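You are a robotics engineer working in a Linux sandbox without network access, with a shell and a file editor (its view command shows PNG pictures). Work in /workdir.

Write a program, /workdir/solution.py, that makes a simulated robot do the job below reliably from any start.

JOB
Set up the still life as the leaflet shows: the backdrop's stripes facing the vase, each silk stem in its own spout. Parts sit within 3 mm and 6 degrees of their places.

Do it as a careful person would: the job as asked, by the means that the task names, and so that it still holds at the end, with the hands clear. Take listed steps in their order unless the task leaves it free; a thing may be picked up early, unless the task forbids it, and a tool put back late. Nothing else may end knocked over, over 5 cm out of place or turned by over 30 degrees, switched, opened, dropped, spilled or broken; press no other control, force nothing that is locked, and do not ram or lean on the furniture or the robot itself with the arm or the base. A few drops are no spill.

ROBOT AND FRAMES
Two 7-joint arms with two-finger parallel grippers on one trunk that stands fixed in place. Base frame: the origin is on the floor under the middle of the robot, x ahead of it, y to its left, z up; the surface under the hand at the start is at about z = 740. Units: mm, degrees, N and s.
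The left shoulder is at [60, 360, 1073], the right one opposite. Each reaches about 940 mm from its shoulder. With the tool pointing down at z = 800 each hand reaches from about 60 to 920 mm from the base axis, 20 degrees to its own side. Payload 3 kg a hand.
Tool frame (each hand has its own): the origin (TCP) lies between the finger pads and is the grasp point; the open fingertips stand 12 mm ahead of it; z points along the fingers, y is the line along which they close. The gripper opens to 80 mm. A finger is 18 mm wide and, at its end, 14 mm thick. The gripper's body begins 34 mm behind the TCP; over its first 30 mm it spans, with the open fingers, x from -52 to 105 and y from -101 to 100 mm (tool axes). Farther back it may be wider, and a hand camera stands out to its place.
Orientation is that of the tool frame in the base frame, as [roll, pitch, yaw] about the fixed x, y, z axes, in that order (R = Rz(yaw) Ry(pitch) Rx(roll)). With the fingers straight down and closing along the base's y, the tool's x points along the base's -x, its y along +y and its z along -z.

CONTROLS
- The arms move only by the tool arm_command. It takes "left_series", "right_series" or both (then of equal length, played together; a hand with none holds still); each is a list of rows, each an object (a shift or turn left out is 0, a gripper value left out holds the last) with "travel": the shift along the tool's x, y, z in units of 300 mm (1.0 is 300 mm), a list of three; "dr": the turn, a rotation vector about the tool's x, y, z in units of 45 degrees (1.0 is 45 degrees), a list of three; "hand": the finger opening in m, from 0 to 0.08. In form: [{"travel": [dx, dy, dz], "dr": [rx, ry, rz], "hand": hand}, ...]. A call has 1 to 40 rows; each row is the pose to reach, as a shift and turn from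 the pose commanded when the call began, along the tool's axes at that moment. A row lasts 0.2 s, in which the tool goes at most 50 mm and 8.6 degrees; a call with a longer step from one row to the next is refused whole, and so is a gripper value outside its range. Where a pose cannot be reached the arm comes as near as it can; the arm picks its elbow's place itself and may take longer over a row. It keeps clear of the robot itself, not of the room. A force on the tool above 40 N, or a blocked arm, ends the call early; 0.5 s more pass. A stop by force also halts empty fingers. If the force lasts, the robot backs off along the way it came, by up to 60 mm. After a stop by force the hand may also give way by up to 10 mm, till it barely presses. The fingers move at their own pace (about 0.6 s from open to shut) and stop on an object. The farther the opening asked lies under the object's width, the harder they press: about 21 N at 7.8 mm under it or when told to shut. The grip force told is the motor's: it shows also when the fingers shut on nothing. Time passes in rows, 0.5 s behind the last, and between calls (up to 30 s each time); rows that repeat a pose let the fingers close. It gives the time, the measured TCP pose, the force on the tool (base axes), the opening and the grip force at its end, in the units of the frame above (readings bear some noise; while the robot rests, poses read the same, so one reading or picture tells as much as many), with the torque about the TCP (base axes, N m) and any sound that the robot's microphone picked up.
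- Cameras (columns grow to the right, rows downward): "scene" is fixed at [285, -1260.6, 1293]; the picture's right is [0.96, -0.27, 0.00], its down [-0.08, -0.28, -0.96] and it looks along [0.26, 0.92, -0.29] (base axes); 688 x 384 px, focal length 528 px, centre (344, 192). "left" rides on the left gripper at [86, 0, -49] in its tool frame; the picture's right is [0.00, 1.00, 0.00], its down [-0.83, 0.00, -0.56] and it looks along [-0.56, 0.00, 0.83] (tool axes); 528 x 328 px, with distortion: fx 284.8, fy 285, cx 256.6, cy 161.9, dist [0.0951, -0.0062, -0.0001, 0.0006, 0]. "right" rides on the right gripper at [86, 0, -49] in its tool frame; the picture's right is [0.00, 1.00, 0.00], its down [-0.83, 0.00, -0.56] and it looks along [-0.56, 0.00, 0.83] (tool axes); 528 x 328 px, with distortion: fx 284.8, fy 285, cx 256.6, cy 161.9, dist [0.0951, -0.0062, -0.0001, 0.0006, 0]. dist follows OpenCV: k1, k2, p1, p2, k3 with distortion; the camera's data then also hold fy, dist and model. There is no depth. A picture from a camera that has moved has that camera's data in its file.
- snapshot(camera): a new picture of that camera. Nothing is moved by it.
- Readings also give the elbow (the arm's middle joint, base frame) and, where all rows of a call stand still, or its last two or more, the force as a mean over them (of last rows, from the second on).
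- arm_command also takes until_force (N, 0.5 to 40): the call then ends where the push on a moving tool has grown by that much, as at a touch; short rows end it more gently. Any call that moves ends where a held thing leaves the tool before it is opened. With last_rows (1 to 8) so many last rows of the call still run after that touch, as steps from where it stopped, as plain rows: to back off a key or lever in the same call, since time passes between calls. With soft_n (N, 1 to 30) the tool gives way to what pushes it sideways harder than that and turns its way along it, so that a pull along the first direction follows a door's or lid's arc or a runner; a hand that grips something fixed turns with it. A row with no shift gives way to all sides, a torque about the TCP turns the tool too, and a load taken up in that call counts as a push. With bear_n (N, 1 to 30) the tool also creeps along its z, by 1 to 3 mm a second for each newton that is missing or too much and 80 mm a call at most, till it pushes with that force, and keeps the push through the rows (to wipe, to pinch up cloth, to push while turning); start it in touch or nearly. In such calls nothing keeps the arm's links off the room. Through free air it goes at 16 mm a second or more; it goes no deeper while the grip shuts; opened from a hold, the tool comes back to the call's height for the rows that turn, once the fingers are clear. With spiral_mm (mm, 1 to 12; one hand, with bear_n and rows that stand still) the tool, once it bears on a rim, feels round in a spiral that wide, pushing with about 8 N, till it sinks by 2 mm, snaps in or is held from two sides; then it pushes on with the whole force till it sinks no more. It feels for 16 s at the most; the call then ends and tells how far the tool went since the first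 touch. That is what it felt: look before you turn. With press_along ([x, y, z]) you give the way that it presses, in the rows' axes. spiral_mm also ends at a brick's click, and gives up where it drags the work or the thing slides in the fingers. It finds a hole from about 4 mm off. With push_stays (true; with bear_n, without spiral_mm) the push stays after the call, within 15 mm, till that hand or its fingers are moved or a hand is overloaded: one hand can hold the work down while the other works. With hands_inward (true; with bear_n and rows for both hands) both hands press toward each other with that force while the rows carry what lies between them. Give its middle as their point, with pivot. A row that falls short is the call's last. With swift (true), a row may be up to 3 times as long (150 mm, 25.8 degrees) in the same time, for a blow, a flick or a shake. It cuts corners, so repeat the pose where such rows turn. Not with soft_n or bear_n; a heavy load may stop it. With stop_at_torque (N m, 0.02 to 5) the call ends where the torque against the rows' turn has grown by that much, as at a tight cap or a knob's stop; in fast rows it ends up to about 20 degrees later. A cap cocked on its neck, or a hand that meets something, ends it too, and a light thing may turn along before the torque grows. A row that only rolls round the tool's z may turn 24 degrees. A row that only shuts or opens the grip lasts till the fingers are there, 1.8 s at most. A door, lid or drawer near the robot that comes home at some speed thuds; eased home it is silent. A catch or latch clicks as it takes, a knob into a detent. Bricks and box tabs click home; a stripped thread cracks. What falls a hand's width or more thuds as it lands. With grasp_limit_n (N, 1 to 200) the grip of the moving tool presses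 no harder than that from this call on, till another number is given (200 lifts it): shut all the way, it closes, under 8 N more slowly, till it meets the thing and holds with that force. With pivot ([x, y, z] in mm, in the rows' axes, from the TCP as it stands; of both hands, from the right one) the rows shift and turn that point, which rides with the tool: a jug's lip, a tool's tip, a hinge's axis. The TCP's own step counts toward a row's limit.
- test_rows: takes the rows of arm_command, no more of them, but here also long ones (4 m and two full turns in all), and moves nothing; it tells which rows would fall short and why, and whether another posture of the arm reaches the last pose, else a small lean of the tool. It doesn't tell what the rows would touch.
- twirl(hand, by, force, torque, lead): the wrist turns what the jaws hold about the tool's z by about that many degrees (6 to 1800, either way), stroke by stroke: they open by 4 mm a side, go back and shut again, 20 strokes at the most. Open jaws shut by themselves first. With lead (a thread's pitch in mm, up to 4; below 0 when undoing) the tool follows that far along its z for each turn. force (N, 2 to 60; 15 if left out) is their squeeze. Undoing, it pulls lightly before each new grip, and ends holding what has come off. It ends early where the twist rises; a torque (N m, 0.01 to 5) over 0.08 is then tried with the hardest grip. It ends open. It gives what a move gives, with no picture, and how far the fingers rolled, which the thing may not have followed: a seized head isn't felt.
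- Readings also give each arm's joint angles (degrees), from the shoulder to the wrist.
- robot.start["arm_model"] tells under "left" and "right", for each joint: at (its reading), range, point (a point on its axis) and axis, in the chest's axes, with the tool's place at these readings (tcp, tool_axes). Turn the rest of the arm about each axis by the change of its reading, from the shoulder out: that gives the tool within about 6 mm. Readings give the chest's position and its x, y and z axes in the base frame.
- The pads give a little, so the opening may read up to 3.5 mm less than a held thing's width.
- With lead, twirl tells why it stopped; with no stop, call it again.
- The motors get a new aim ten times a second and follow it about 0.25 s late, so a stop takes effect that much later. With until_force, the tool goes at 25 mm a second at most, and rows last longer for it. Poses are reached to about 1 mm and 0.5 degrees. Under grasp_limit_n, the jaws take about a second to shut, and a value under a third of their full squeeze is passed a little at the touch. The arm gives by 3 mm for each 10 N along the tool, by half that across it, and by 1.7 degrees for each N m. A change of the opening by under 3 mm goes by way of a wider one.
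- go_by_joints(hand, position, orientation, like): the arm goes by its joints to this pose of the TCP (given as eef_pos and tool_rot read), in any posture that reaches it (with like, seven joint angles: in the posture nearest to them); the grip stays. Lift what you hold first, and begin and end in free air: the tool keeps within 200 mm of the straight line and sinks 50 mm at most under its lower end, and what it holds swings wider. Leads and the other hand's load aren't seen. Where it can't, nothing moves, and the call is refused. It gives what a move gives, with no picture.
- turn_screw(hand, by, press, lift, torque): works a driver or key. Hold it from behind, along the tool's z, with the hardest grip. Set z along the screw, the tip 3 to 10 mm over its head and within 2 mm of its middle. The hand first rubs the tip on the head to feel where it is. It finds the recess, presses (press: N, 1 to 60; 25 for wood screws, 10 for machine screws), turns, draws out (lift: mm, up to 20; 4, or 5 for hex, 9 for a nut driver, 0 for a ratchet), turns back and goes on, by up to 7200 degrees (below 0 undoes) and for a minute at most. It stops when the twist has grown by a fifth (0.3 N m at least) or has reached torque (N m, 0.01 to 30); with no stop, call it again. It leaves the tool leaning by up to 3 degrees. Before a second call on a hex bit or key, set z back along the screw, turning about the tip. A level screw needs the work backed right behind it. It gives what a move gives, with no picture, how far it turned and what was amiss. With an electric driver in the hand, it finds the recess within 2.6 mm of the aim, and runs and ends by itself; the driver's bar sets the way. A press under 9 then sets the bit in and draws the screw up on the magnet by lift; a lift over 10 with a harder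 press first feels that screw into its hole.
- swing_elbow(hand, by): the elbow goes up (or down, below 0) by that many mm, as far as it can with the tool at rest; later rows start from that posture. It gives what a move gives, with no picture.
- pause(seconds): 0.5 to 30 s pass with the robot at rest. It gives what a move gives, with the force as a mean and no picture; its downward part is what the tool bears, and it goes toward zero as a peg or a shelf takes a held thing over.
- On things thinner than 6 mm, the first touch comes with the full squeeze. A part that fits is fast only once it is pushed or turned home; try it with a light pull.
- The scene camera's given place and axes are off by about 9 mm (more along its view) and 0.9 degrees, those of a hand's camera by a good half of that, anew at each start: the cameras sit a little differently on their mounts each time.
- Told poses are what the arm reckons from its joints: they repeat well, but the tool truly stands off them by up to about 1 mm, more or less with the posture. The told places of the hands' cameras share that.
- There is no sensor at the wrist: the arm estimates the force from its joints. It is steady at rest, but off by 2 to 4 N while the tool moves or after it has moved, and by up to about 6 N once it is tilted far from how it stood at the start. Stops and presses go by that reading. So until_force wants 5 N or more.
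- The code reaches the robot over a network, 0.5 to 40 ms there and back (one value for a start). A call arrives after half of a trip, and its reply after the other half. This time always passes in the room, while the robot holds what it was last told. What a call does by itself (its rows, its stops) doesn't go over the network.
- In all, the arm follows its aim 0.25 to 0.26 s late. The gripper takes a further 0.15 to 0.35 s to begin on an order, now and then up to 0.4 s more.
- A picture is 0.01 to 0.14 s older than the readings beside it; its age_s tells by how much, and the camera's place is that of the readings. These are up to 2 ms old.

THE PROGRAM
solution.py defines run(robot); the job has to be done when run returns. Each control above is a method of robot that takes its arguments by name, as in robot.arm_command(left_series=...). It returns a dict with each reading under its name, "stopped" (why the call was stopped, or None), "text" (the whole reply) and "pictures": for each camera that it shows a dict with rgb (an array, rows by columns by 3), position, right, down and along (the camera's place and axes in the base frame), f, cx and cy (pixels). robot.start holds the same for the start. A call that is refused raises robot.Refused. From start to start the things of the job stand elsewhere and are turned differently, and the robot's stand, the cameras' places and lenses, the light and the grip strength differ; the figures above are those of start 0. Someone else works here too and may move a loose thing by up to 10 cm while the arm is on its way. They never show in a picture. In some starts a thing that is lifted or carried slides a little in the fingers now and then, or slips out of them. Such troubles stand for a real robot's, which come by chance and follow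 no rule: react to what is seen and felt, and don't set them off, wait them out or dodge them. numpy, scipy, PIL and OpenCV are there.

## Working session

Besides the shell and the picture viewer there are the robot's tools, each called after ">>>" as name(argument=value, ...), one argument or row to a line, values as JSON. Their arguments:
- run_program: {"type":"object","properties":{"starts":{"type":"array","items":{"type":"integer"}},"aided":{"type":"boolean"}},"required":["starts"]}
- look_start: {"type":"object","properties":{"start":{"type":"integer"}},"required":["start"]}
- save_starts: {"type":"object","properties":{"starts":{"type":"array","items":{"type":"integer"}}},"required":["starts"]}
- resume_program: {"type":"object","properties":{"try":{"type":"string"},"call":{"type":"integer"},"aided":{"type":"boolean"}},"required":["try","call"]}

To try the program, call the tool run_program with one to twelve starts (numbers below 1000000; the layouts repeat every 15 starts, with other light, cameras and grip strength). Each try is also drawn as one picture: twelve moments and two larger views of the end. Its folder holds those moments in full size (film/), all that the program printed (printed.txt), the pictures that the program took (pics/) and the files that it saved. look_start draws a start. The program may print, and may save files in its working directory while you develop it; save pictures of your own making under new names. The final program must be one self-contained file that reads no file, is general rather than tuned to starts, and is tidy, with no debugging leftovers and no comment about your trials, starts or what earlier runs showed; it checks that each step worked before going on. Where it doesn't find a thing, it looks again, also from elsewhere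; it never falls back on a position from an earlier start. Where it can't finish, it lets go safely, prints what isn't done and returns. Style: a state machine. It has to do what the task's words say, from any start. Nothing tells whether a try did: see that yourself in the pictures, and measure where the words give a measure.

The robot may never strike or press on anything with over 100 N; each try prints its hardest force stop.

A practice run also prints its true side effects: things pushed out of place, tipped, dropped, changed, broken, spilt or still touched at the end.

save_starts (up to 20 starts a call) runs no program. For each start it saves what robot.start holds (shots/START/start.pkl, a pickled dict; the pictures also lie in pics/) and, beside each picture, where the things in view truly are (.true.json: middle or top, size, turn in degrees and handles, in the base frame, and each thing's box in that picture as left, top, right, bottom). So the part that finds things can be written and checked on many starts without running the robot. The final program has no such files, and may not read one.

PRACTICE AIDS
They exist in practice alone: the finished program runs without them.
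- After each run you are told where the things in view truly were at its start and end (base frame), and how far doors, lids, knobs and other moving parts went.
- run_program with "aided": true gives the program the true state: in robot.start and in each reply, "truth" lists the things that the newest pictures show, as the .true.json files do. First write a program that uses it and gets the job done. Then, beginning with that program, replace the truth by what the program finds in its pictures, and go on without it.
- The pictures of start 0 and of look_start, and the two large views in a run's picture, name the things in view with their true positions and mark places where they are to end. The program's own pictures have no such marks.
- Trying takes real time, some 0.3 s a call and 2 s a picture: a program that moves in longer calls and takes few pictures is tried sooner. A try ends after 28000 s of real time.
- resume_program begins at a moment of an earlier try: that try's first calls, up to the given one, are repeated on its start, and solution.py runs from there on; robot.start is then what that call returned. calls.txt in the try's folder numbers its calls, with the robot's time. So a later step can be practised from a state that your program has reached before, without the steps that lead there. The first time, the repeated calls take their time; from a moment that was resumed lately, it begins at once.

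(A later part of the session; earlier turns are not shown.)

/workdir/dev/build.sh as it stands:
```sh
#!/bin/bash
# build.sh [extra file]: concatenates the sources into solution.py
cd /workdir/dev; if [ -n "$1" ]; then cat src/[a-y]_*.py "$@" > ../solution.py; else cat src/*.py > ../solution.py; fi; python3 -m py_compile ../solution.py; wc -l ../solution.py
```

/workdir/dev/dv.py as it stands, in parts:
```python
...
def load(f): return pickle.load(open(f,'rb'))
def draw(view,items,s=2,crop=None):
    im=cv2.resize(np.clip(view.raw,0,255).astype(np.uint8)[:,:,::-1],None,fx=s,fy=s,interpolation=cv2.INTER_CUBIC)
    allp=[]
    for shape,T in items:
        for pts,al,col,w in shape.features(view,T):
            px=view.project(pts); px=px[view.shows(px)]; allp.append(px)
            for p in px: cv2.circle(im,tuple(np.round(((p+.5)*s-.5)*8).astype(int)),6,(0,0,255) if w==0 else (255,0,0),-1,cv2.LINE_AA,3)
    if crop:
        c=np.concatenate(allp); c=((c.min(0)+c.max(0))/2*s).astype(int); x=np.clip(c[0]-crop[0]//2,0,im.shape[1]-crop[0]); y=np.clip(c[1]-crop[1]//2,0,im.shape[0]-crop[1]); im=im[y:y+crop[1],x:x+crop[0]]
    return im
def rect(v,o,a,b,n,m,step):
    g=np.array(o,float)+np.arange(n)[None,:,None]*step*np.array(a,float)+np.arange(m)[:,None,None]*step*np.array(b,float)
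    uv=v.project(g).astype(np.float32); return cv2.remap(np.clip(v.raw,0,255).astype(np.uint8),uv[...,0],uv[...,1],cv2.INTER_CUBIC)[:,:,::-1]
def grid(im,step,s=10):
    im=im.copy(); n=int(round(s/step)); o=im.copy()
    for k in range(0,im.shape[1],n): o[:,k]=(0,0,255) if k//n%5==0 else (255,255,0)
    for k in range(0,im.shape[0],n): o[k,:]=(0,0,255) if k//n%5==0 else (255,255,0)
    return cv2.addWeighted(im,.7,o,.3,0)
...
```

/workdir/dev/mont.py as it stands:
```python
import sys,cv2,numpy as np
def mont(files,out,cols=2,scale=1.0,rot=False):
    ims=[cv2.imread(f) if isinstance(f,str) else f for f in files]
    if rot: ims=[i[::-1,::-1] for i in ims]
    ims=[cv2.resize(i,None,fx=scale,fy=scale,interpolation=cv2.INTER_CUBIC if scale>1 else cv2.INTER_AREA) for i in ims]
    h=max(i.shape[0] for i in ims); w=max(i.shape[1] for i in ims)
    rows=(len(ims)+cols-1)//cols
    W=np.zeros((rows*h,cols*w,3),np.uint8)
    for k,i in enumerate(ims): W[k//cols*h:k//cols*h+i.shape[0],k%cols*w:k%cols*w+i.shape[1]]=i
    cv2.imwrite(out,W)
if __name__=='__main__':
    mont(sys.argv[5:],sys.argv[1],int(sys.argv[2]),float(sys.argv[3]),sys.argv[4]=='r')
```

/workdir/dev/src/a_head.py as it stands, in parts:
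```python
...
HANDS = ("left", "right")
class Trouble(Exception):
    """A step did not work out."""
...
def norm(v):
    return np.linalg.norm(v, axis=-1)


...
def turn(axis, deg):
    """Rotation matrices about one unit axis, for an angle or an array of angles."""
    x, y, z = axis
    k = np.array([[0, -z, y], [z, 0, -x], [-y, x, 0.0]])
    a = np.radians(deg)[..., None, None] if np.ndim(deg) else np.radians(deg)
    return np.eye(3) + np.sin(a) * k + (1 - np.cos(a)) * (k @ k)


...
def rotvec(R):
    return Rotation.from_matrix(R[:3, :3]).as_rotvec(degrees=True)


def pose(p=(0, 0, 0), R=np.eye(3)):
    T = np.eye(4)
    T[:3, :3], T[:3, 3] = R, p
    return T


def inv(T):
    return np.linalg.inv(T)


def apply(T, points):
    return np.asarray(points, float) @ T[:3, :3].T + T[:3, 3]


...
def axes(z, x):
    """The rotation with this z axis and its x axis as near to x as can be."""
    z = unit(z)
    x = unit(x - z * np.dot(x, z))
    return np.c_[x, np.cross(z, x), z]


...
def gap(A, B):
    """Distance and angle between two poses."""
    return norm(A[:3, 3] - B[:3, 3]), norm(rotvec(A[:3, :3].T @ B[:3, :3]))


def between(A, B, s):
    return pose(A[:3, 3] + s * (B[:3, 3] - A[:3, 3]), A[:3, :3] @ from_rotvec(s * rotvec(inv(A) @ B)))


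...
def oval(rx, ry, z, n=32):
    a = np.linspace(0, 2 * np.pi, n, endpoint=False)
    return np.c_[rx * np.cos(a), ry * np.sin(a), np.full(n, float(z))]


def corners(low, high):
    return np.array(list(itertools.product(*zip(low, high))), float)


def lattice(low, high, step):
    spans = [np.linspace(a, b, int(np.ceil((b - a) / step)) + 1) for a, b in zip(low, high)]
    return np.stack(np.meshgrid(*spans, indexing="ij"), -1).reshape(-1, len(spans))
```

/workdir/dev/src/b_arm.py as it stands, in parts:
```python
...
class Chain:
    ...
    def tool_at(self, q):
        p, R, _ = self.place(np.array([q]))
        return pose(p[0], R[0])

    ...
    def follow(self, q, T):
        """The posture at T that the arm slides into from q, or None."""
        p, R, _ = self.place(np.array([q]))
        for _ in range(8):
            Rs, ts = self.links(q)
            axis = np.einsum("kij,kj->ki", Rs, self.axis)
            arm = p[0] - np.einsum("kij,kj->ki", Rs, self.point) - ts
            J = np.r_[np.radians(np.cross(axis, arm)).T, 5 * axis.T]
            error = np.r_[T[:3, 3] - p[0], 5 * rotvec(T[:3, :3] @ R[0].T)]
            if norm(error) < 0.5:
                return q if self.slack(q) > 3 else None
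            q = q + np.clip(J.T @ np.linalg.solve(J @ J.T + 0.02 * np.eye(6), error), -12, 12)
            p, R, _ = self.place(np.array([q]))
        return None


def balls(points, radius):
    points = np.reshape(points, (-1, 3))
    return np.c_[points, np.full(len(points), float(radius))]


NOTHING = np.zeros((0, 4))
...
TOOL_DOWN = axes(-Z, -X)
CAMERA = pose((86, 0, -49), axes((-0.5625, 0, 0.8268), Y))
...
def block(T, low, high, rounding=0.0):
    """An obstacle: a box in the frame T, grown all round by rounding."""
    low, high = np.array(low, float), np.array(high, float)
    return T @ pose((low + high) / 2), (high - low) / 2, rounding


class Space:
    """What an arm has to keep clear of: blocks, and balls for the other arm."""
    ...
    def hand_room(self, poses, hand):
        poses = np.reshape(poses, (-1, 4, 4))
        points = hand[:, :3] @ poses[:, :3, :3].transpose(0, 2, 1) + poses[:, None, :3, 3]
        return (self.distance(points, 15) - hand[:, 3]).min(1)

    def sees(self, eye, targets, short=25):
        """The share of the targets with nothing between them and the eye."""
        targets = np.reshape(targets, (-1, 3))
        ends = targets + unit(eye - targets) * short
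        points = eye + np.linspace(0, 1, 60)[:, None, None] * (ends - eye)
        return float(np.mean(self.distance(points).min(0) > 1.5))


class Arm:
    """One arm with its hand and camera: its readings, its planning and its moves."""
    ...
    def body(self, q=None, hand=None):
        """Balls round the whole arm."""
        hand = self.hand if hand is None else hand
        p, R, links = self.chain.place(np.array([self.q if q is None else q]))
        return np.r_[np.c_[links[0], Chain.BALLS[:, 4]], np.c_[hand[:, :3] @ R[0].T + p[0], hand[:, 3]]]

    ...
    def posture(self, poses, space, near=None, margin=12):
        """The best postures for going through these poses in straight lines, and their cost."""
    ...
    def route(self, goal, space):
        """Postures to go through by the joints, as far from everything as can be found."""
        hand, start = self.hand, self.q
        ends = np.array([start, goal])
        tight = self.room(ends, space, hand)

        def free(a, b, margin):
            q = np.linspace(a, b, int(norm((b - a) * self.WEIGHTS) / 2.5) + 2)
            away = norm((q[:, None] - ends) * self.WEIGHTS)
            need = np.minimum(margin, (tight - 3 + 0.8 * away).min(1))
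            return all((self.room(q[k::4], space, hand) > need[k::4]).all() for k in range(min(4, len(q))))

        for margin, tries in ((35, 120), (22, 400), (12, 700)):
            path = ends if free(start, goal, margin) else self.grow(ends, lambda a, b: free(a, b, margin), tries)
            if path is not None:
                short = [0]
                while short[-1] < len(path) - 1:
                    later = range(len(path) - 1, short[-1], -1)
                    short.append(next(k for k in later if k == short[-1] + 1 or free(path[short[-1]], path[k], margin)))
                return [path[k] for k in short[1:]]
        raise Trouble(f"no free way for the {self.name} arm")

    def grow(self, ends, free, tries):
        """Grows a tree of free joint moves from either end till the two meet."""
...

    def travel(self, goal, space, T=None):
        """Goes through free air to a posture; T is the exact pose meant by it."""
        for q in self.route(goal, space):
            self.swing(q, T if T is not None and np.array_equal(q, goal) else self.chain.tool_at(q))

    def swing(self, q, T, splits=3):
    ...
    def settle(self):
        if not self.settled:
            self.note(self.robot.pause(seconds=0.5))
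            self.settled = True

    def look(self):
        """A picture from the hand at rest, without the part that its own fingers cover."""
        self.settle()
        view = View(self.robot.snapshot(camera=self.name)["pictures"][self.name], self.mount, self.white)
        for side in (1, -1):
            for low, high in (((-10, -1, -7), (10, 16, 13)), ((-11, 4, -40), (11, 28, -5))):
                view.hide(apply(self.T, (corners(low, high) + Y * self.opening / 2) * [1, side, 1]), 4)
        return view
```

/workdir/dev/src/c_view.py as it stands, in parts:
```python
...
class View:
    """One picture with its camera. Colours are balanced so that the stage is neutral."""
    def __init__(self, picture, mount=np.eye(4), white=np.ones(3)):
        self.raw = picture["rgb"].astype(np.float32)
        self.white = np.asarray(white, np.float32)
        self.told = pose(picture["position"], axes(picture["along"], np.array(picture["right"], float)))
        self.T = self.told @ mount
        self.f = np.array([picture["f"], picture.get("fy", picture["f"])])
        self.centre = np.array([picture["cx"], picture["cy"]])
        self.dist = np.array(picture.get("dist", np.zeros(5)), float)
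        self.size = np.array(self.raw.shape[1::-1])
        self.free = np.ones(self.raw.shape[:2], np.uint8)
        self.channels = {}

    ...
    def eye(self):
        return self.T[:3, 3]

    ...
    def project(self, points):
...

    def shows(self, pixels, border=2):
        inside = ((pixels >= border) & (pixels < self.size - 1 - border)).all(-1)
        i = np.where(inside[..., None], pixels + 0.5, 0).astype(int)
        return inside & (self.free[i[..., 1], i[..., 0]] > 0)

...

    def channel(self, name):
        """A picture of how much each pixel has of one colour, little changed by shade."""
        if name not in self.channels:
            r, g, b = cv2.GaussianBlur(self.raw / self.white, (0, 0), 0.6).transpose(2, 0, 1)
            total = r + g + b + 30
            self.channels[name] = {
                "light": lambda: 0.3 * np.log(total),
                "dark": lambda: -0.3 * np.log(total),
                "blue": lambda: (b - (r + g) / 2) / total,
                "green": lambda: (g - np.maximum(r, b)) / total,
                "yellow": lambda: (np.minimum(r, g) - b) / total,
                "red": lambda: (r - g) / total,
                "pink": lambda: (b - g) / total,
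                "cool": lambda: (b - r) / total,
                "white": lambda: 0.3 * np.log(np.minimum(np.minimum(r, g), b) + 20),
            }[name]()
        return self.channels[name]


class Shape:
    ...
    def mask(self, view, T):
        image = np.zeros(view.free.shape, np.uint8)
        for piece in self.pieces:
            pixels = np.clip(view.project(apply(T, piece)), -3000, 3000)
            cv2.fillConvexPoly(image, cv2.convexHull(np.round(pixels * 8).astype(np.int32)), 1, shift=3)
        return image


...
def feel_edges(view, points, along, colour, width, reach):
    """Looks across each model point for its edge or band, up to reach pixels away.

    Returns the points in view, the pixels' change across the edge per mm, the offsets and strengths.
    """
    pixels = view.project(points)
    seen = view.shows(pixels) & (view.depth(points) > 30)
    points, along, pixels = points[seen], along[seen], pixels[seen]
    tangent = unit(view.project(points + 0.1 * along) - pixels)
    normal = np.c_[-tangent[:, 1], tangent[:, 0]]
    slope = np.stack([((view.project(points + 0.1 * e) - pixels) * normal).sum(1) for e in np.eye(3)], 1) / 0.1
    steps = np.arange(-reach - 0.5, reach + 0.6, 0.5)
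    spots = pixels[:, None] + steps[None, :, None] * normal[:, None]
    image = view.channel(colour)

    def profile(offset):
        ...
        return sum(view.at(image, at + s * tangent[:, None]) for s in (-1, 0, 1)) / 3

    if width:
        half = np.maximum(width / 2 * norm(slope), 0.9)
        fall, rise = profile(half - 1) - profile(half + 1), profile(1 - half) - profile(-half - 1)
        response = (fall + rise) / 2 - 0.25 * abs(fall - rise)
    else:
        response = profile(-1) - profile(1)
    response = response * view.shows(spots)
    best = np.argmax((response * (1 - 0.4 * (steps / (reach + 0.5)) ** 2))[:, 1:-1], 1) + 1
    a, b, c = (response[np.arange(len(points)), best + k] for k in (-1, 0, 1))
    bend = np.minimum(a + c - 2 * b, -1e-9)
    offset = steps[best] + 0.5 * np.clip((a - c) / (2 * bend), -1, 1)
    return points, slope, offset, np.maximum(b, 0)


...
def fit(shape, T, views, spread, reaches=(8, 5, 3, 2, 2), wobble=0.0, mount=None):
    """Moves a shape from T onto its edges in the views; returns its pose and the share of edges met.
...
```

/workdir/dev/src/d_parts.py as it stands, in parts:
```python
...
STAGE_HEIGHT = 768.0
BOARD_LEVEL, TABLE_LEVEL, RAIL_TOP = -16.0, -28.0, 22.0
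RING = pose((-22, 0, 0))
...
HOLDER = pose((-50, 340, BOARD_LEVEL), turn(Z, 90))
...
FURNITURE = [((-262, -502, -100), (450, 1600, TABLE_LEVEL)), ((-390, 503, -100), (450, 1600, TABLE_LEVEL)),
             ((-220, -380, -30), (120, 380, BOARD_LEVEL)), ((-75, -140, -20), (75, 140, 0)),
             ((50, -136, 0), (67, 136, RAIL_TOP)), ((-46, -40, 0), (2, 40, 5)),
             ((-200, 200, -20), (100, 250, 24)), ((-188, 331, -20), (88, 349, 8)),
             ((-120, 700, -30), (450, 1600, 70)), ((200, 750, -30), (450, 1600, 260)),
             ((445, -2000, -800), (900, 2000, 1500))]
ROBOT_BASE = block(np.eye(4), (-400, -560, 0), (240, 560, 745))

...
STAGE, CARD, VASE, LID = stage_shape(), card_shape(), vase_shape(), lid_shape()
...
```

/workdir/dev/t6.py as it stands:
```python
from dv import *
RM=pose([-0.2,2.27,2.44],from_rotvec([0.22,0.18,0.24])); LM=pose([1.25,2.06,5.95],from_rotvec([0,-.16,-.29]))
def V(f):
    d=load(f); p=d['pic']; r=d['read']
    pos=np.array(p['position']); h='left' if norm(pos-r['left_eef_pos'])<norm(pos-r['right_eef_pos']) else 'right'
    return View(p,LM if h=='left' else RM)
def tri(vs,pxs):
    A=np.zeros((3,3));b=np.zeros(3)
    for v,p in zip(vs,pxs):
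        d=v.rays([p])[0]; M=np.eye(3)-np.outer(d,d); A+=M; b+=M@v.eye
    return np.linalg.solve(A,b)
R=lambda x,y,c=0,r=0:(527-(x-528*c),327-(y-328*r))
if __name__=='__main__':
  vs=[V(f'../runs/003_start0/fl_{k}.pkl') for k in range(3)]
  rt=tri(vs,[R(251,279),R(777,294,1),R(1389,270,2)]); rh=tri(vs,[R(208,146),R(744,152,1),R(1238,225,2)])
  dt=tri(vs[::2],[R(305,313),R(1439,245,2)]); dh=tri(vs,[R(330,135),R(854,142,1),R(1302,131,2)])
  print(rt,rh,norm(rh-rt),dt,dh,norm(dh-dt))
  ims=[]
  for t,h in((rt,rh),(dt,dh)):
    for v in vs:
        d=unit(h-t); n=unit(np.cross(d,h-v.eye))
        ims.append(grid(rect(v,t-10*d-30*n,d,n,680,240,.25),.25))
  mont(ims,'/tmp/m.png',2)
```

```bash
cd /workdir/dev; python3 - <<'E'
from dv import *
for k in range(15):
    s=load(f'/workdir/shots/{k}/start.pkl'); print(k,s['left_eef_pos'],s['left_tool_rot'],s['right_eef_pos'],s['right_tool_rot'],s['chest position'])
E
python3 - <<'E'
import sys; sys.path.insert(0,'/workdir/dev')
from t6 import *
ims=[]
v=V('../runs/005_start0/leaf_0.pkl')
for x in (544.5,665):
    ims.append(grid(rect(v,(x,240,925),-Y,-Z,320,600,.25),.25))
v=V('../runs/003_start0/rack_2.pkl')
ims.append(grid(rect(v,(544.5,240,925),-Y,-Z,320,600,.25),.25))
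v=V('../runs/005_start0/card_1.pkl')
ims.append(grid(rect(v,(665,240,925),-Y,-Z,320,600,.25),.25))
v=V('../runs/009_start0/rose_9.pkl')
a=grid(rect(v,(707,115,1030),-Y,-Z,560,300,.5),.5)
v=V('../runs/005_start0/card_0.pkl')
b=grid(rect(v,(465,314,1010),X,-Z,560,300,.5),.5)
cv2.imwrite('/tmp/m.png',np.r_[np.concatenate(ims,1),np.pad(np.concatenate([a,b],1),((0,0),(0,160),(0,0)))])
E
```

```text
0 [538.9, 284.5, 1107.1] [180.0, 0.0, -179.9] [650.9, -223.4, 1138.8] [180.0, 0.1, -179.9] [-0.2, -0.2, 1073.1]
1 [607.7, 266.1, 1100.1] [-180.0, -0.1, 180.0] [630.5, -214.1, 1097.8] [180.0, 0.0, 179.8] [-0.1, 0.1, 1073.1]
2 [606.4, 300.8, 1143.6] [-180.0, 0.0, -180.0] [490.7, -167.2, 1086.1] [-180.0, 0.0, -180.0] [-0.0, 0.1, 1073.0]
3 [559.8, 313.2, 1156.9] [180.0, 0.0, 179.9] [572.5, -166.9, 1128.5] [180.0, 0.0, 179.9] [-0.1, 0.1, 1073.0]
4 [395.1, 406.6, 1109.9] [-180.0, 0.0, 180.0] [646.2, -49.0, 1074.1] [-180.0, 0.0, 180.0] [0.0, -0.0, 1073.0]
5 [545.5, 265.6, 1072.2] [-180.0, 0.0, -179.9] [610.0, -245.1, 1138.2] [180.0, 0.0, -180.0] [-0.1, 0.1, 1073.1]
6 [435.1, 276.1, 1100.4] [-180.0, 0.0, -180.0] [544.1, -113.6, 1050.4] [180.0, 0.0, -180.0] [-0.1, 0.0, 1073.1]
7 [502.8, 340.3, 1158.6] [-180.0, 0.0, -179.9] [565.4, -105.3, 1094.5] [-180.0, -0.1, 180.0] [-0.1, -0.2, 1073.0]
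8 [514.6, 152.4, 1110.4] [180.0, 0.0, -179.9] [506.3, -325.3, 1059.8] [179.9, -0.2, 179.9] [0.1, -0.1, 1073.0]
9 [498.0, 165.4, 1095.2] [-180.0, 0.0, 179.9] [526.9, -262.9, 1133.9] [180.0, 0.0, -180.0] [-0.0, 0.0, 1073.1]
10 [410.8, 590.5, 1105.0] [-180.0, 0.0, -180.0] [468.2, -365.0, 1088.9] [-179.9, 0.0, 179.9] [0.2, -0.0, 1073.2]
11 [526.7, 367.2, 1065.0] [-180.0, 0.0, 180.0] [546.8, -56.7, 1151.1] [180.0, 0.0, -180.0] [-0.1, -0.2, 1072.9]
12 [403.1, 396.4, 1075.7] [180.0, 0.0, -180.0] [557.9, -97.1, 1052.5] [-180.0, 0.0, -179.9] [-0.2, 0.0, 1072.9]
13 [460.2, 336.6, 1159.3] [179.9, -0.1, 180.0] [562.8, -127.9, 1135.0] [-180.0, 0.1, -179.9] [-0.0, -0.1, 1073.1]
14 [485.3, 328.0, 1126.2] [-180.0, 0.0, 180.0] [479.1, -76.8, 1062.1] [-180.0, 0.0, -180.0] [0.0, -0.0, 1073.1]
```

View /tmp/m.png

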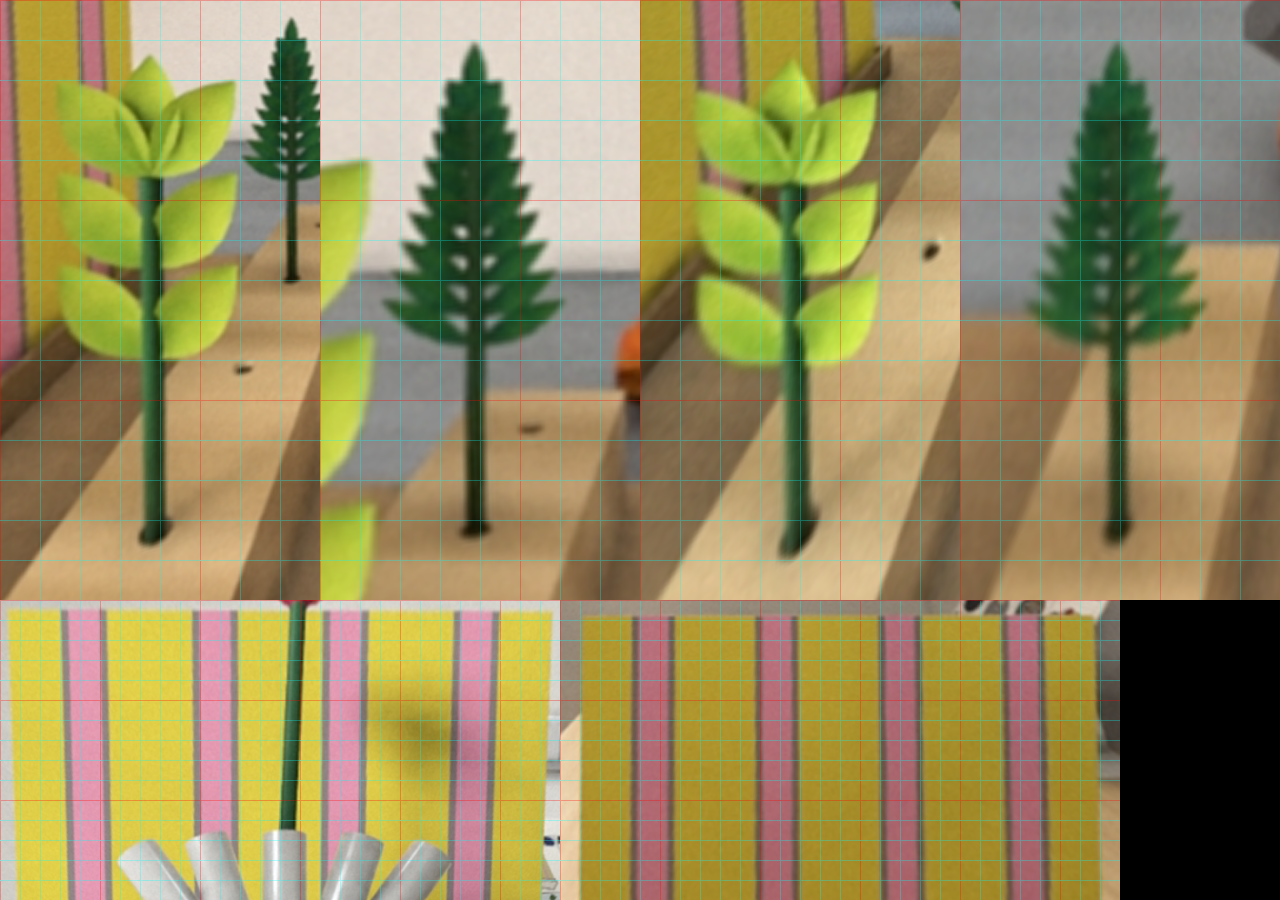

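```bash
cd /workdir/dev
python3 - <<'E'
s=open('src/c_view.py').read()
a=s.index("    def shows(self"); b=s.index("    def channel(self")
s=s[:a]+'''    def shows(self, pixels, depth):
        """Which points lie in the picture with no known thing before them."""
        inside = ((pixels >= 2) & (pixels < self.size - 3)).all(-1) & (depth > 30)
        i = np.where(inside[..., None], pixels + 0.5, 0).astype(int)
        return inside & (self.open_to[i[..., 1], i[..., 0]] > depth)

    def sample(self, image, points):
        """The picture's values at these points, and which of them are in view."""
        pixels = self.project(points)
        i = np.clip(pixels + 0.5, 0, self.size - 1).astype(int)
        return image[i[..., 1], i[..., 0]], self.shows(pixels, self.depth(points))

    def hide(self, points, border=2, beyond=0.0):
        """Leaves out what a convex thing covers, from a depth on."""
        points = points[self.depth(points) > 5]
        if len(points) > 2:
            mask = np.zeros(self.open_to.shape, np.uint8)
            hull = cv2.convexHull(np.clip(self.project(points), -3000, 3000).astype(np.int32))
            cv2.polylines(cv2.fillConvexPoly(mask, hull, 1), [hull], True, 1, 2 * border + 1)
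            np.minimum(self.open_to, beyond, out=self.open_to, where=mask > 0)

    def cover(self, blocks, spheres):
        """Notes how far the view is open before it meets these blocks and balls."""
        rays = self.rays(lattice((0, 0), self.size - 1, 3))
        reach = np.full(len(rays), 1e4)
        for T, half, _ in blocks:
            start, way = apply(inv(T), self.eye), rays @ T[:3, :3] + 1e-9
            one, two = (-half - start) / way, (half - start) / way
            enter, leave = np.minimum(one, two).max(1), np.maximum(one, two).min(1)
            reach = np.where((enter < leave) & (enter > 0), np.minimum(reach, enter + 14), reach)
        reach = (reach * (rays @ self.T[:3, 2])).reshape(-(-(self.size[0] - 1) // 3) + 1, -1).T
        self.open_to = cv2.resize(cv2.dilate(reach.astype(np.float32), None), tuple(self.size))
        depth = self.depth(spheres[:, :3])
        for k in np.nonzero(depth > spheres[:, 3] + 10)[0]:
            middle = np.clip(self.project(spheres[k, :3]), -3000, 3000).astype(int)
            mask = cv2.circle(np.zeros(self.open_to.shape, np.uint8), middle.tolist(),
                              int(self.f[0] * spheres[k, 3] / depth[k] + 2), 1, -1)
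            np.minimum(self.open_to, depth[k] - spheres[k, 3], out=self.open_to, where=mask > 0)

'''+s[b:]
s=s.replace("self.free = np.ones(self.raw.shape[:2], np.uint8)","self.open_to = np.full(self.raw.shape[:2], 1e4, np.float32)")
s=s.replace("view.free.shape","view.open_to.shape")
s=s.replace("""    seen = view.shows(pixels) & (view.depth(points) > 30)
""","""    seen = view.shows(pixels, view.depth(points))
""")
s=s.replace("response * view.shows(spots)","response * view.shows(spots, view.depth(points)[:, None] - 30 * (view.depth(points)[:, None] > 90))")
s+='''

def evidence(views, poses, probes, enough=np.inf):
    """For each pose, how well the colours at its probe points bear it out, as a mean over the views.

    A probe is (points, colour, weight); a view counts for at most enough.
    """
    total, count = np.zeros(len(poses)), np.zeros(len(poses))
    for view in views:
        near = np.nonzero(view.shows(view.project(poses[:, :3, 3]), 31))[0]
        score, valid = np.zeros(len(near)), np.ones(len(near), bool)
        for points, colour, weight in probes:
            values, seen = view.sample(
                view.channel(colour), points @ poses[near, :3, :3].transpose(0, 2, 1) + poses[near, None, :3, 3])
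            score += weight * (values * seen).sum(1) / np.maximum(seen.sum(1), 1)
            valid &= seen.mean(1) > 0.5
        total[near] += valid * np.minimum(score, enough)
        count[near] += valid
    return total / (count + 1)


def peaks(poses, scores, count, apart):
    """The best poses that keep apart from each other."""
    scores, best = scores.copy(), []
    while len(best) < count and scores.max() > 0:
        best.append(poses[np.argmax(scores)])
        scores[norm(poses[:, :3, 3] - best[-1][:3, 3]) < apart] = 0
    return best


def spread_out(frame, low, high, step, yaws=(0,)):
    """Upright poses all over a box."""
    places = lattice(low, high, step)
    poses = np.repeat(np.array([pose(R=turn(Z, yaw)) for yaw in yaws])[:, None], len(places), 1)
    poses[:, :, :3, 3] = places
    return frame @ poses.reshape(-1, 4, 4)
'''
open('src/c_view.py','w').write(s)
s=open('src/b_arm.py').read()
a=s.index("    def look(self)")
s=s[:a]+'''    def look(self, blocks, spheres):
        """A picture from the hand at rest, without what these things and its own fingers cover."""
        self.settle()
        view = View(self.robot.snapshot(camera=self.name)["pictures"][self.name], self.mount, self.white)
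        view.cover(blocks, spheres)
        for side in (1, -1):
            for low, high in (((-10, -1, -7), (10, 16, 13)), ((-11, 4, -40), (11, 28, -5))):
                view.hide(apply(self.T, (corners(low, high) + Y * self.opening / 2) * [1, side, 1]), 4)
        return view
'''
open('src/b_arm.py','w').write(s)
s=open('dv.py').read()
s=s.replace("px=px[view.shows(px)]","px=px[view.shows(px,view.depth(pts))]")
open('dv.py','w').write(s)
E
cat > src/f_bench.py <<'E'


# ---------------------------------------------------------------- the bench and the ways of looking at it

def eye_pose(target, distance, azimuth, elevation, roll=0):
    """The tool pose from which the hand's camera looks at a point."""
    sight = turn(Z, azimuth) @ turn(Y, elevation) @ X
    return pose(target - distance * sight, axes(sight, turn(Z, azimuth) @ Y) @ turn(Z, roll)) @ inv(CAMERA)


class Bench:
    """What is known of the table and the things on it."""

    # Where to look from for an overall view: hand, point in the stage's frame, azimuth, elevation.
    ROUND = [("right", (-130, -20, 0), 0, 62), ("right", (-120, -280, 0), 10, 62), ("right", (60, -260, 0), 30, 70),
             ("right", (150, 20, 0), 25, 72), ("left", (140, 170, 0), -15, 75), ("left", (-160, 130, 0), -15, 66),
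             ("left", (-70, 290, 0), 10, 55), ("left", (-60, 400, 0), -60, 68), ("left", (70, 340, 0), -30, 85)]

    def __init__(self, robot):
        self.readings = {k: v for k, v in robot.start.items() if k != "pictures"}
        self.arms = {name: Arm(robot, name, self.readings) for name in HANDS}
        self.stage = self.leaflet = None
        self.places = {}
        self.surveyed = False
        self.random = np.random.default_rng(1)

    def other(self, arm):
        return self.arms[HANDS[1 - HANDS.index(arm.name)]]

    def furniture(self):
        if self.stage is None:
            return [ROBOT_BASE, block(np.eye(4), (300, -2000, 0), (2000, 2000, 1015)),
                    block(np.eye(4), (1000, -2000, 0), (2000, 2000, 2500))]
        leaflet = self.stage @ pose((135, -255, TABLE_LEVEL)) if self.leaflet is None else self.leaflet
        half = 260 if self.leaflet is None else 214
        return [ROBOT_BASE, block(leaflet @ LEAFLET_LEAN, (-3, -half, 0), (200, half, 332)),
                *(block(self.stage, *box) for box in FURNITURE)]

    def space(self, arm=None, without=(), places=None):
        """The room, the parts at their places and, for one arm, the other arm."""
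        blocks = self.furniture()
        if self.stage is not None and not self.surveyed:
            blocks += [block(self.stage, (-300, -500, 0), (400, 500, 145)),
                       block(self.stage @ HOLDER, (-15, -135, 0), (15, 135, 252))]
        for name, T in (self.places if places is None else places).items():
            if name not in without:
                blocks += PARTS[name].blocks(T)
        return Space(blocks, NOTHING if arm is None else self.other(arm).body())

    def look(self, arm):
        blocks = []
        if self.stage is not None:
            card = self.places.get("backdrop", None if self.surveyed else self.stage @ HOLDER)
            blocks = [block(self.stage, *box) for box in FURNITURE[2:8]]
            blocks += [] if card is None else [block(card, (-1.5, -130, 0), (1.5, 130, 250))]
        return arm.look(blocks, self.other(arm).body())

    def go(self, arm, poses, space=None, targets=None, costs=None, clear=25):
        """Goes to the handiest of some tool poses from which the camera sees the targets."""
        space = self.space(arm) if space is None else space
        poses = np.array(poses)
        room = space.hand_room(poses, arm.hand)
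        costs = (np.zeros(len(poses)) if costs is None else np.array(costs, float)) + 0.5 * np.maximum(0, 50 - room)
        guess = costs + [0.02 * d + 0.15 * a for d, a in (gap(arm.T, T) for T in poses)]
        found = []
        for k in np.argsort(guess):
            if room[k] < clear or len(found) >= 6:
                continue
            hidden = 0 if targets is None else 1 - space.sees((poses[k] @ CAMERA)[:3, 3], targets)
            way = arm.posture([poses[k]], space, margin=20) if hidden < 0.45 else None
            if way:
                found.append((way[1] + costs[k] + 120 * hidden, k, way[0][0]))
        for _, k, q in sorted(found)[:3]:
            route = arm.route(q, space)
            if route:
                arm.travel(route, poses[k])
                return True
        return False

    def park(self, arm):
        side = 1 if arm.name == "left" else -1
        rest = [pose((x, side * y, z), TOOL_DOWN) for x, y, z in ((340, 560, 1170), (380, 620, 1220), (300, 500, 1250))]
        if min(gap(arm.T, T)[0] for T in rest) > 20 and not self.go(arm, rest, costs=(0, 20, 20)):
            raise Trouble(f"the {arm.name} arm cannot get out of the way")

    def glance(self, arm, target, distance, azimuth, elevation, roll=0):
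        """A picture from about this direction, or None."""
        changes = list(itertools.product((0, 60), (0, -15, 15), (0, 10), (0, -35, 35)))
        poses = [eye_pose(target, distance + d, azimuth + a, elevation + e, roll + r) for d, a, e, r in changes]
        return self.look(arm) if self.go(arm, poses, costs=np.abs(changes) @ [0.3, 1, 1.5, 0.5]) else None

    def find_stage(self):
        for name, y, azimuth in (("right", -50, 15), ("left", 50, -15), ("right", -200, 0), ("left", 250, 0)):
            arm = self.arms[name]
            self.park(self.other(arm))
            view = self.glance(arm, np.array([680, y, STAGE_HEIGHT]), 480, azimuth, 62)
            self.stage = view and find_stage(view)
            if self.stage is not None:
                return
        raise Trouble("the stage is not to be seen")

    def calibrate(self, arm):
        """Finds how the camera sits on this hand, and the stage's place, from views all round the stage."""
        self.park(self.other(arm))
        side = 1 if arm.name == "right" else -1
        views = []
        for azimuth, elevation, roll in ((0, 56, 0), (65, 48, 0), (90, 86, 0), (-45, 52, 0), (-80, 88, 0)):
            views.append(self.glance(arm, self.stage[:3, 3], 310, side * azimuth, elevation, roll))
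        views = [view for view in views if view]
        top = apply(self.stage, lattice((-65, -125, 0), (40, 125, 0), 12))
        white = np.concatenate([colours[seen] for colours, seen in (view.sample(view.raw, top) for view in views)])
        white = np.median(white / white.mean(1, keepdims=True).clip(1), axis=0)
        for view in views:
            view.white, view.channels = white.astype(np.float32), {}
        stage, share, mount = fit(STAGE, self.stage, views, (10, 10, 3, 0.02, 0.02, 2), (12, 8, 5, 3, 2, 2, 2),
                                  wobble=0.25, mount=(5, 5, 5, 0.6, 0.6, 0.6))
        if share < 0.5 or len(views) < 3:
            raise Trouble(f"the {arm.name} camera does not make out the stage")
        arm.mount, arm.white = arm.mount @ mount, white
        return stage, views
E
python3 - <<'E'
s=open('/workdir/dev/src/b_arm.py').read()
s=s.replace('''        raise Trouble(f"no free way for the {self.name} arm")

    def grow''','''        return None

    def grow''')
s=s.replace('''    def travel(self, goal, space, T=None):
        """Goes through free air to a posture; T is the exact pose meant by it."""
        for q in self.route(goal, space):
            self.swing(q, T if T is not None and np.array_equal(q, goal) else self.chain.tool_at(q))
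''','''    def travel(self, route, T):
        """Goes through free air along a route that ends at the pose T."""
        for q in route[:-1]:
            self.swing(q, self.chain.tool_at(q))
        self.swing(route[-1], T)
''')
open('/workdir/dev/src/b_arm.py','w').write(s)
s=open('/workdir/dev/src/d_parts.py').read()
s=s.replace("ROBOT_BASE =","LEAFLET_LEAN = pose(R=turn(Y, 36))\nROBOT_BASE =")
open('/workdir/dev/src/d_parts.py','w').write(s)
E
cat > src/e_find.py <<'E'


# ---------------------------------------------------------------- finding things in pictures

def rim(low, high, step):
    """Points round a level rectangle."""
    points = lattice(low, high, step)
    return points[np.isclose(points[:, :2], low[:2]).any(1) | np.isclose(points[:, :2], high[:2]).any(1)]


def find_stage(view):
    probes = [(rim((-66, -130, 0), (40, 130, 0), 35), "white", 1),
              (rim((-100, -165, BOARD_LEVEL), (108, 165, BOARD_LEVEL), 40), "white", -0.7),
              (apply(RING, oval(24.5, 40.6, 2.6, 16)), "white", -0.3)]
    poses = spread_out(pose((0, 0, STAGE_HEIGHT)), (480, -300, 0), (900, 300, 0), 8, (-10, 0, 10))
    for guess in peaks(poses, evidence([view], poses, probes), 4, 30):
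        T, share = fit(STAGE, guess, [view], (15, 15, 6, 0.5, 0.5, 6), (12, 8, 5, 3, 2, 2))
        if share > 0.5:
            return pose((*T[:2, 3], STAGE_HEIGHT), axes(Z, T[:3, 0]))
    return None
E
cat > xlog.py <<'E'
import pickle,time,os
np.set_printoptions(suppress=True,precision=2,linewidth=170)
SHOTS=[]
_look=Bench.look
def _l(self,arm):
    v=_look(self,arm); v.hand=arm.name; v.tool=arm.T; v.n=len(SHOTS); SHOTS.append(v); return v
Bench.look=_l
def slim(v):
    import copy; d=dict(v.__dict__); d['channels']={}; d['raw']=v.raw.astype(np.uint8); d['open_to']=v.open_to.astype(np.float16); return d
E
cat > x6.py <<'E'
PARTS={}
def run(robot):
    t0=time.time(); b=Bench(robot); b.find_stage(); print('stage',b.stage[:3,3],rotvec(b.stage),time.time()-t0)
    st=[]; views=[]
    for h in ('right','left'):
        S,vs=b.calibrate(b.arms[h]); st.append(S); b.stage=S; views+=vs
        print(h,S[:3,3],rotvec(S),b.arms[h].mount[:3,3],rotvec(b.arms[h].mount),b.arms[h].white,len(vs),time.time()-t0)
    b.stage=between(*st,.5)
    for h,p,az,el in b.ROUND[::-1]:
        a=b.arms[h]; b.park(b.other(a)); v=b.glance(a,apply(b.stage,p),400,az,el)
        if v is None: print('no view',h,p)
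        else: views.append(v)
    print(time.time()-t0,time.process_time())
    pickle.dump({'stage':b.stage,'views':[slim(v) for v in views],'truth':robot.start.get('truth'),'mount':{h:a.mount for h,a in b.arms.items()}},open('survey.pkl','wb'))
E
./build.sh xlog.py x6.py
```

```text
984 ../solution.py
```

>>> run_program(
  starts=[0,16,32],
  aided=true,
)

```text
start 0: the program ran to its end; ended at 77 s after 61 calls; force stops 0; side effects: none; picture: runs/010_start0/film.png
truly, at the start (base frame, mm): striped backdrop middle [605.0, 315.0, 877.0], turned 0.0 degrees; flat vase middle [483.0, -76.0, 796.0], turned 133.0 degrees; five spout lid middle [530.0, -335.0, 776.0], turned -21.0 degrees; silk fern middle [665.0, 200.0, 835.0], turned -90.0 degrees; silk daisy middle [433.0, 67.0, 754.0], turned 86.0 degrees; silk rose middle [449.0, 132.0, 759.0], turned 4.0 degrees; silk poppy middle [823.0, 124.0, 753.0], turned 149.0 degrees; silk leaf sprig middle [544.0, 200.0, 834.0], turned -90.0 degrees; still life stage middle [655.0, -25.0, 771.0], turned -90.0 degrees; flower leaflet middle [952.0, -270.0, 873.0], turned -89.0 degrees
truly, at the end (base frame, mm): striped backdrop middle [605.0, 315.0, 877.0], turned 0.0 degrees; flat vase middle [483.0, -76.0, 796.0], turned 133.0 degrees; five spout lid middle [530.0, -335.0, 776.0], turned -21.0 degrees; silk fern middle [665.0, 200.0, 835.0], turned -90.0 degrees; silk daisy middle [433.0, 67.0, 754.0], turned 86.0 degrees; silk rose middle [449.0, 132.0, 759.0], turned 4.0 degrees; silk poppy middle [823.0, 124.0, 753.0], turned 149.0 degrees; silk leaf sprig middle [544.0, 200.0, 834.0], turned -90.0 degrees; still life board middle [605.0, -25.0, 766.0], turned -90.0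 degrees; still life stage middle [655.0, -25.0, 771.0], turned -90.0 degrees
stage [655.19 -26.71 768.  ] [0.   0.   0.27] 4.055111885070801
right [655.27 -24.4  768.45] [-0.   -0.    0.13] [-0.29  2.57  1.98] [0.3  0.2  0.22] [1.05 1.   0.94] 5 18.673845529556274
left [654.94 -25.32 768.58] [-0.   -0.   -0.07] [1.19 2.28 6.18] [ 0.07 -0.12 -0.26] [1.01 1.01 0.98] 5 37.08141541481018
no view right (150, 20, 0)
62.27501702308655 2.14644985

start 16: the program ran to its end; ended at 82 s after 64 calls; force stops 0; side effects: none; picture: runs/010_start16/film.png
truly, at the start (base frame, mm): striped backdrop middle [605.0, 265.0, 877.0], turned 0.0 degrees; flat vase middle [675.0, -320.0, 796.0], turned 78.0 degrees; five spout lid middle [463.0, -157.0, 776.0], turned -139.0 degrees; silk fern middle [665.0, 150.0, 835.0], turned -90.0 degrees; silk daisy middle [452.0, 45.0, 761.0], turned -65.0 degrees; silk rose middle [474.0, 87.0, 759.0], turned 101.0 degrees; silk poppy middle [606.0, -89.0, 778.0], turned -12.0 degrees; silk leaf sprig middle [544.0, 150.0, 834.0], turned -90.0 degrees; still life stage middle [655.0, -75.0, 771.0], turned -90.0 degrees; still life board middle [605.0, -75.0, 766.0], turned -90.0 degrees
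truly, at the end (base frame, mm): striped backdrop middle [605.0, 265.0, 877.0], turned 0.0 degrees; flat vase middle [675.0, -320.0, 796.0], turned 78.0 degrees; five spout lid middle [463.0, -157.0, 776.0], turned -139.0 degrees; silk fern middle [665.0, 150.0, 835.0], turned -90.0 degrees; silk daisy middle [452.0, 45.0, 761.0], turned -65.0 degrees; silk rose middle [474.0, 87.0, 759.0], turned 101.0 degrees; silk poppy middle [606.0, -89.0, 778.0], turned -12.0 degrees; silk leaf sprig middle [544.0, 150.0, 834.0], turned -90.0 degrees; still life board middle [605.0, -75.0, 766.0], turned -90.0 degrees; still life stage middle [655.0, -75.0, 771.0], turned -90.0 degrees
stage [651.28 -83.27 768.  ] [0.   0.   0.04] 3.901162624359131
right [655.21 -74.28 768.38] [ 0.  -0.   0.1] [ 1.07  5.3  -6.88] [-0.56  0.74  0.12] [1.09 1.   0.91] 5 18.902374267578125
left [654.48 -73.92 767.52] [ 0.   -0.    0.28] [ 3.27 -1.1  -0.01] [-0.01 -0.1   0.02] [1.1  1.   0.91] 5 40.4185848236084
67.72189617156982 2.308931308

start 32: the program ran to its end; ended at 81 s after 60 calls; force stops 0; side effects: none; picture: runs/010_start32/film.png
truly, at the start (base frame, mm): striped backdrop middle [705.0, 365.0, 877.0], turned 0.0 degrees; flat vase middle [769.0, -263.0, 796.0], turned 178.0 degrees; five spout lid middle [544.0, -181.0, 776.0], turned -120.0 degrees; silk fern middle [765.0, 250.0, 835.0], turned -90.0 degrees; silk daisy middle [569.0, 177.0, 759.0], turned -36.0 degrees; silk rose middle [587.0, 3.0, 765.0], turned -141.0 degrees; silk poppy middle [587.0, 74.0, 758.0], turned -179.0 degrees; silk leaf sprig middle [644.0, 250.0, 834.0], turned -90.0 degrees; still life stage middle [755.0, 25.0, 771.0], turned -90.0 degrees; still life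 board middle [705.0, 25.0, 766.0], turned -90.0 degrees
truly, at the end (base frame, mm): striped backdrop middle [705.0, 365.0, 877.0], turned 0.0 degrees; flat vase middle [769.0, -263.0, 796.0], turned 178.0 degrees; five spout lid middle [544.0, -181.0, 776.0], turned -120.0 degrees; silk fern middle [765.0, 250.0, 835.0], turned -90.0 degrees; silk daisy middle [569.0, 177.0, 759.0], turned -36.0 degrees; silk rose middle [587.0, 3.0, 765.0], turned -141.0 degrees; silk poppy middle [587.0, 74.0, 758.0], turned -179.0 degrees; silk leaf sprig middle [644.0, 250.0, 834.0], turned -90.0 degrees; still life board middle [705.0, 25.0, 766.0], turned -90.0 degrees; still life stage middle [755.0, 25.0, 771.0], turned -90.0 degrees
stage [751.2   24.21 768.  ] [0.   0.   0.34] 4.200375556945801
right [755.16  25.99 768.22] [ 0.   -0.    0.44] [1.12 2.43 0.51] [-0.04 -0.01 -0.06] [1.06 0.99 0.94] 5 22.00647473335266
left [754.85  24.48 768.19] [ 0.01 -0.    0.3 ] [6.65 2.15 7.89] [-0.85  0.09 -0.23] [1.09 0.99 0.92] 5 41.18551206588745
no view left (140, 170, 0)
no view right (150, 20, 0)
63.62954902648926 2.267759771
```

```bash
cd /workdir/dev; python3 - <<'E'
s=open('src/f_bench.py').read()
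s=s.replace("itertools.product((0, 60), (0, -15, 15), (0, 10), (0, -35, 35))","itertools.product((0, 60), (0, -20, 20), (0, 10, -15), (0, -35, 35))")
open('src/f_bench.py','w').write(s)
E
./build.sh xlog.py x6.py
```

```text
984 ../solution.py
```

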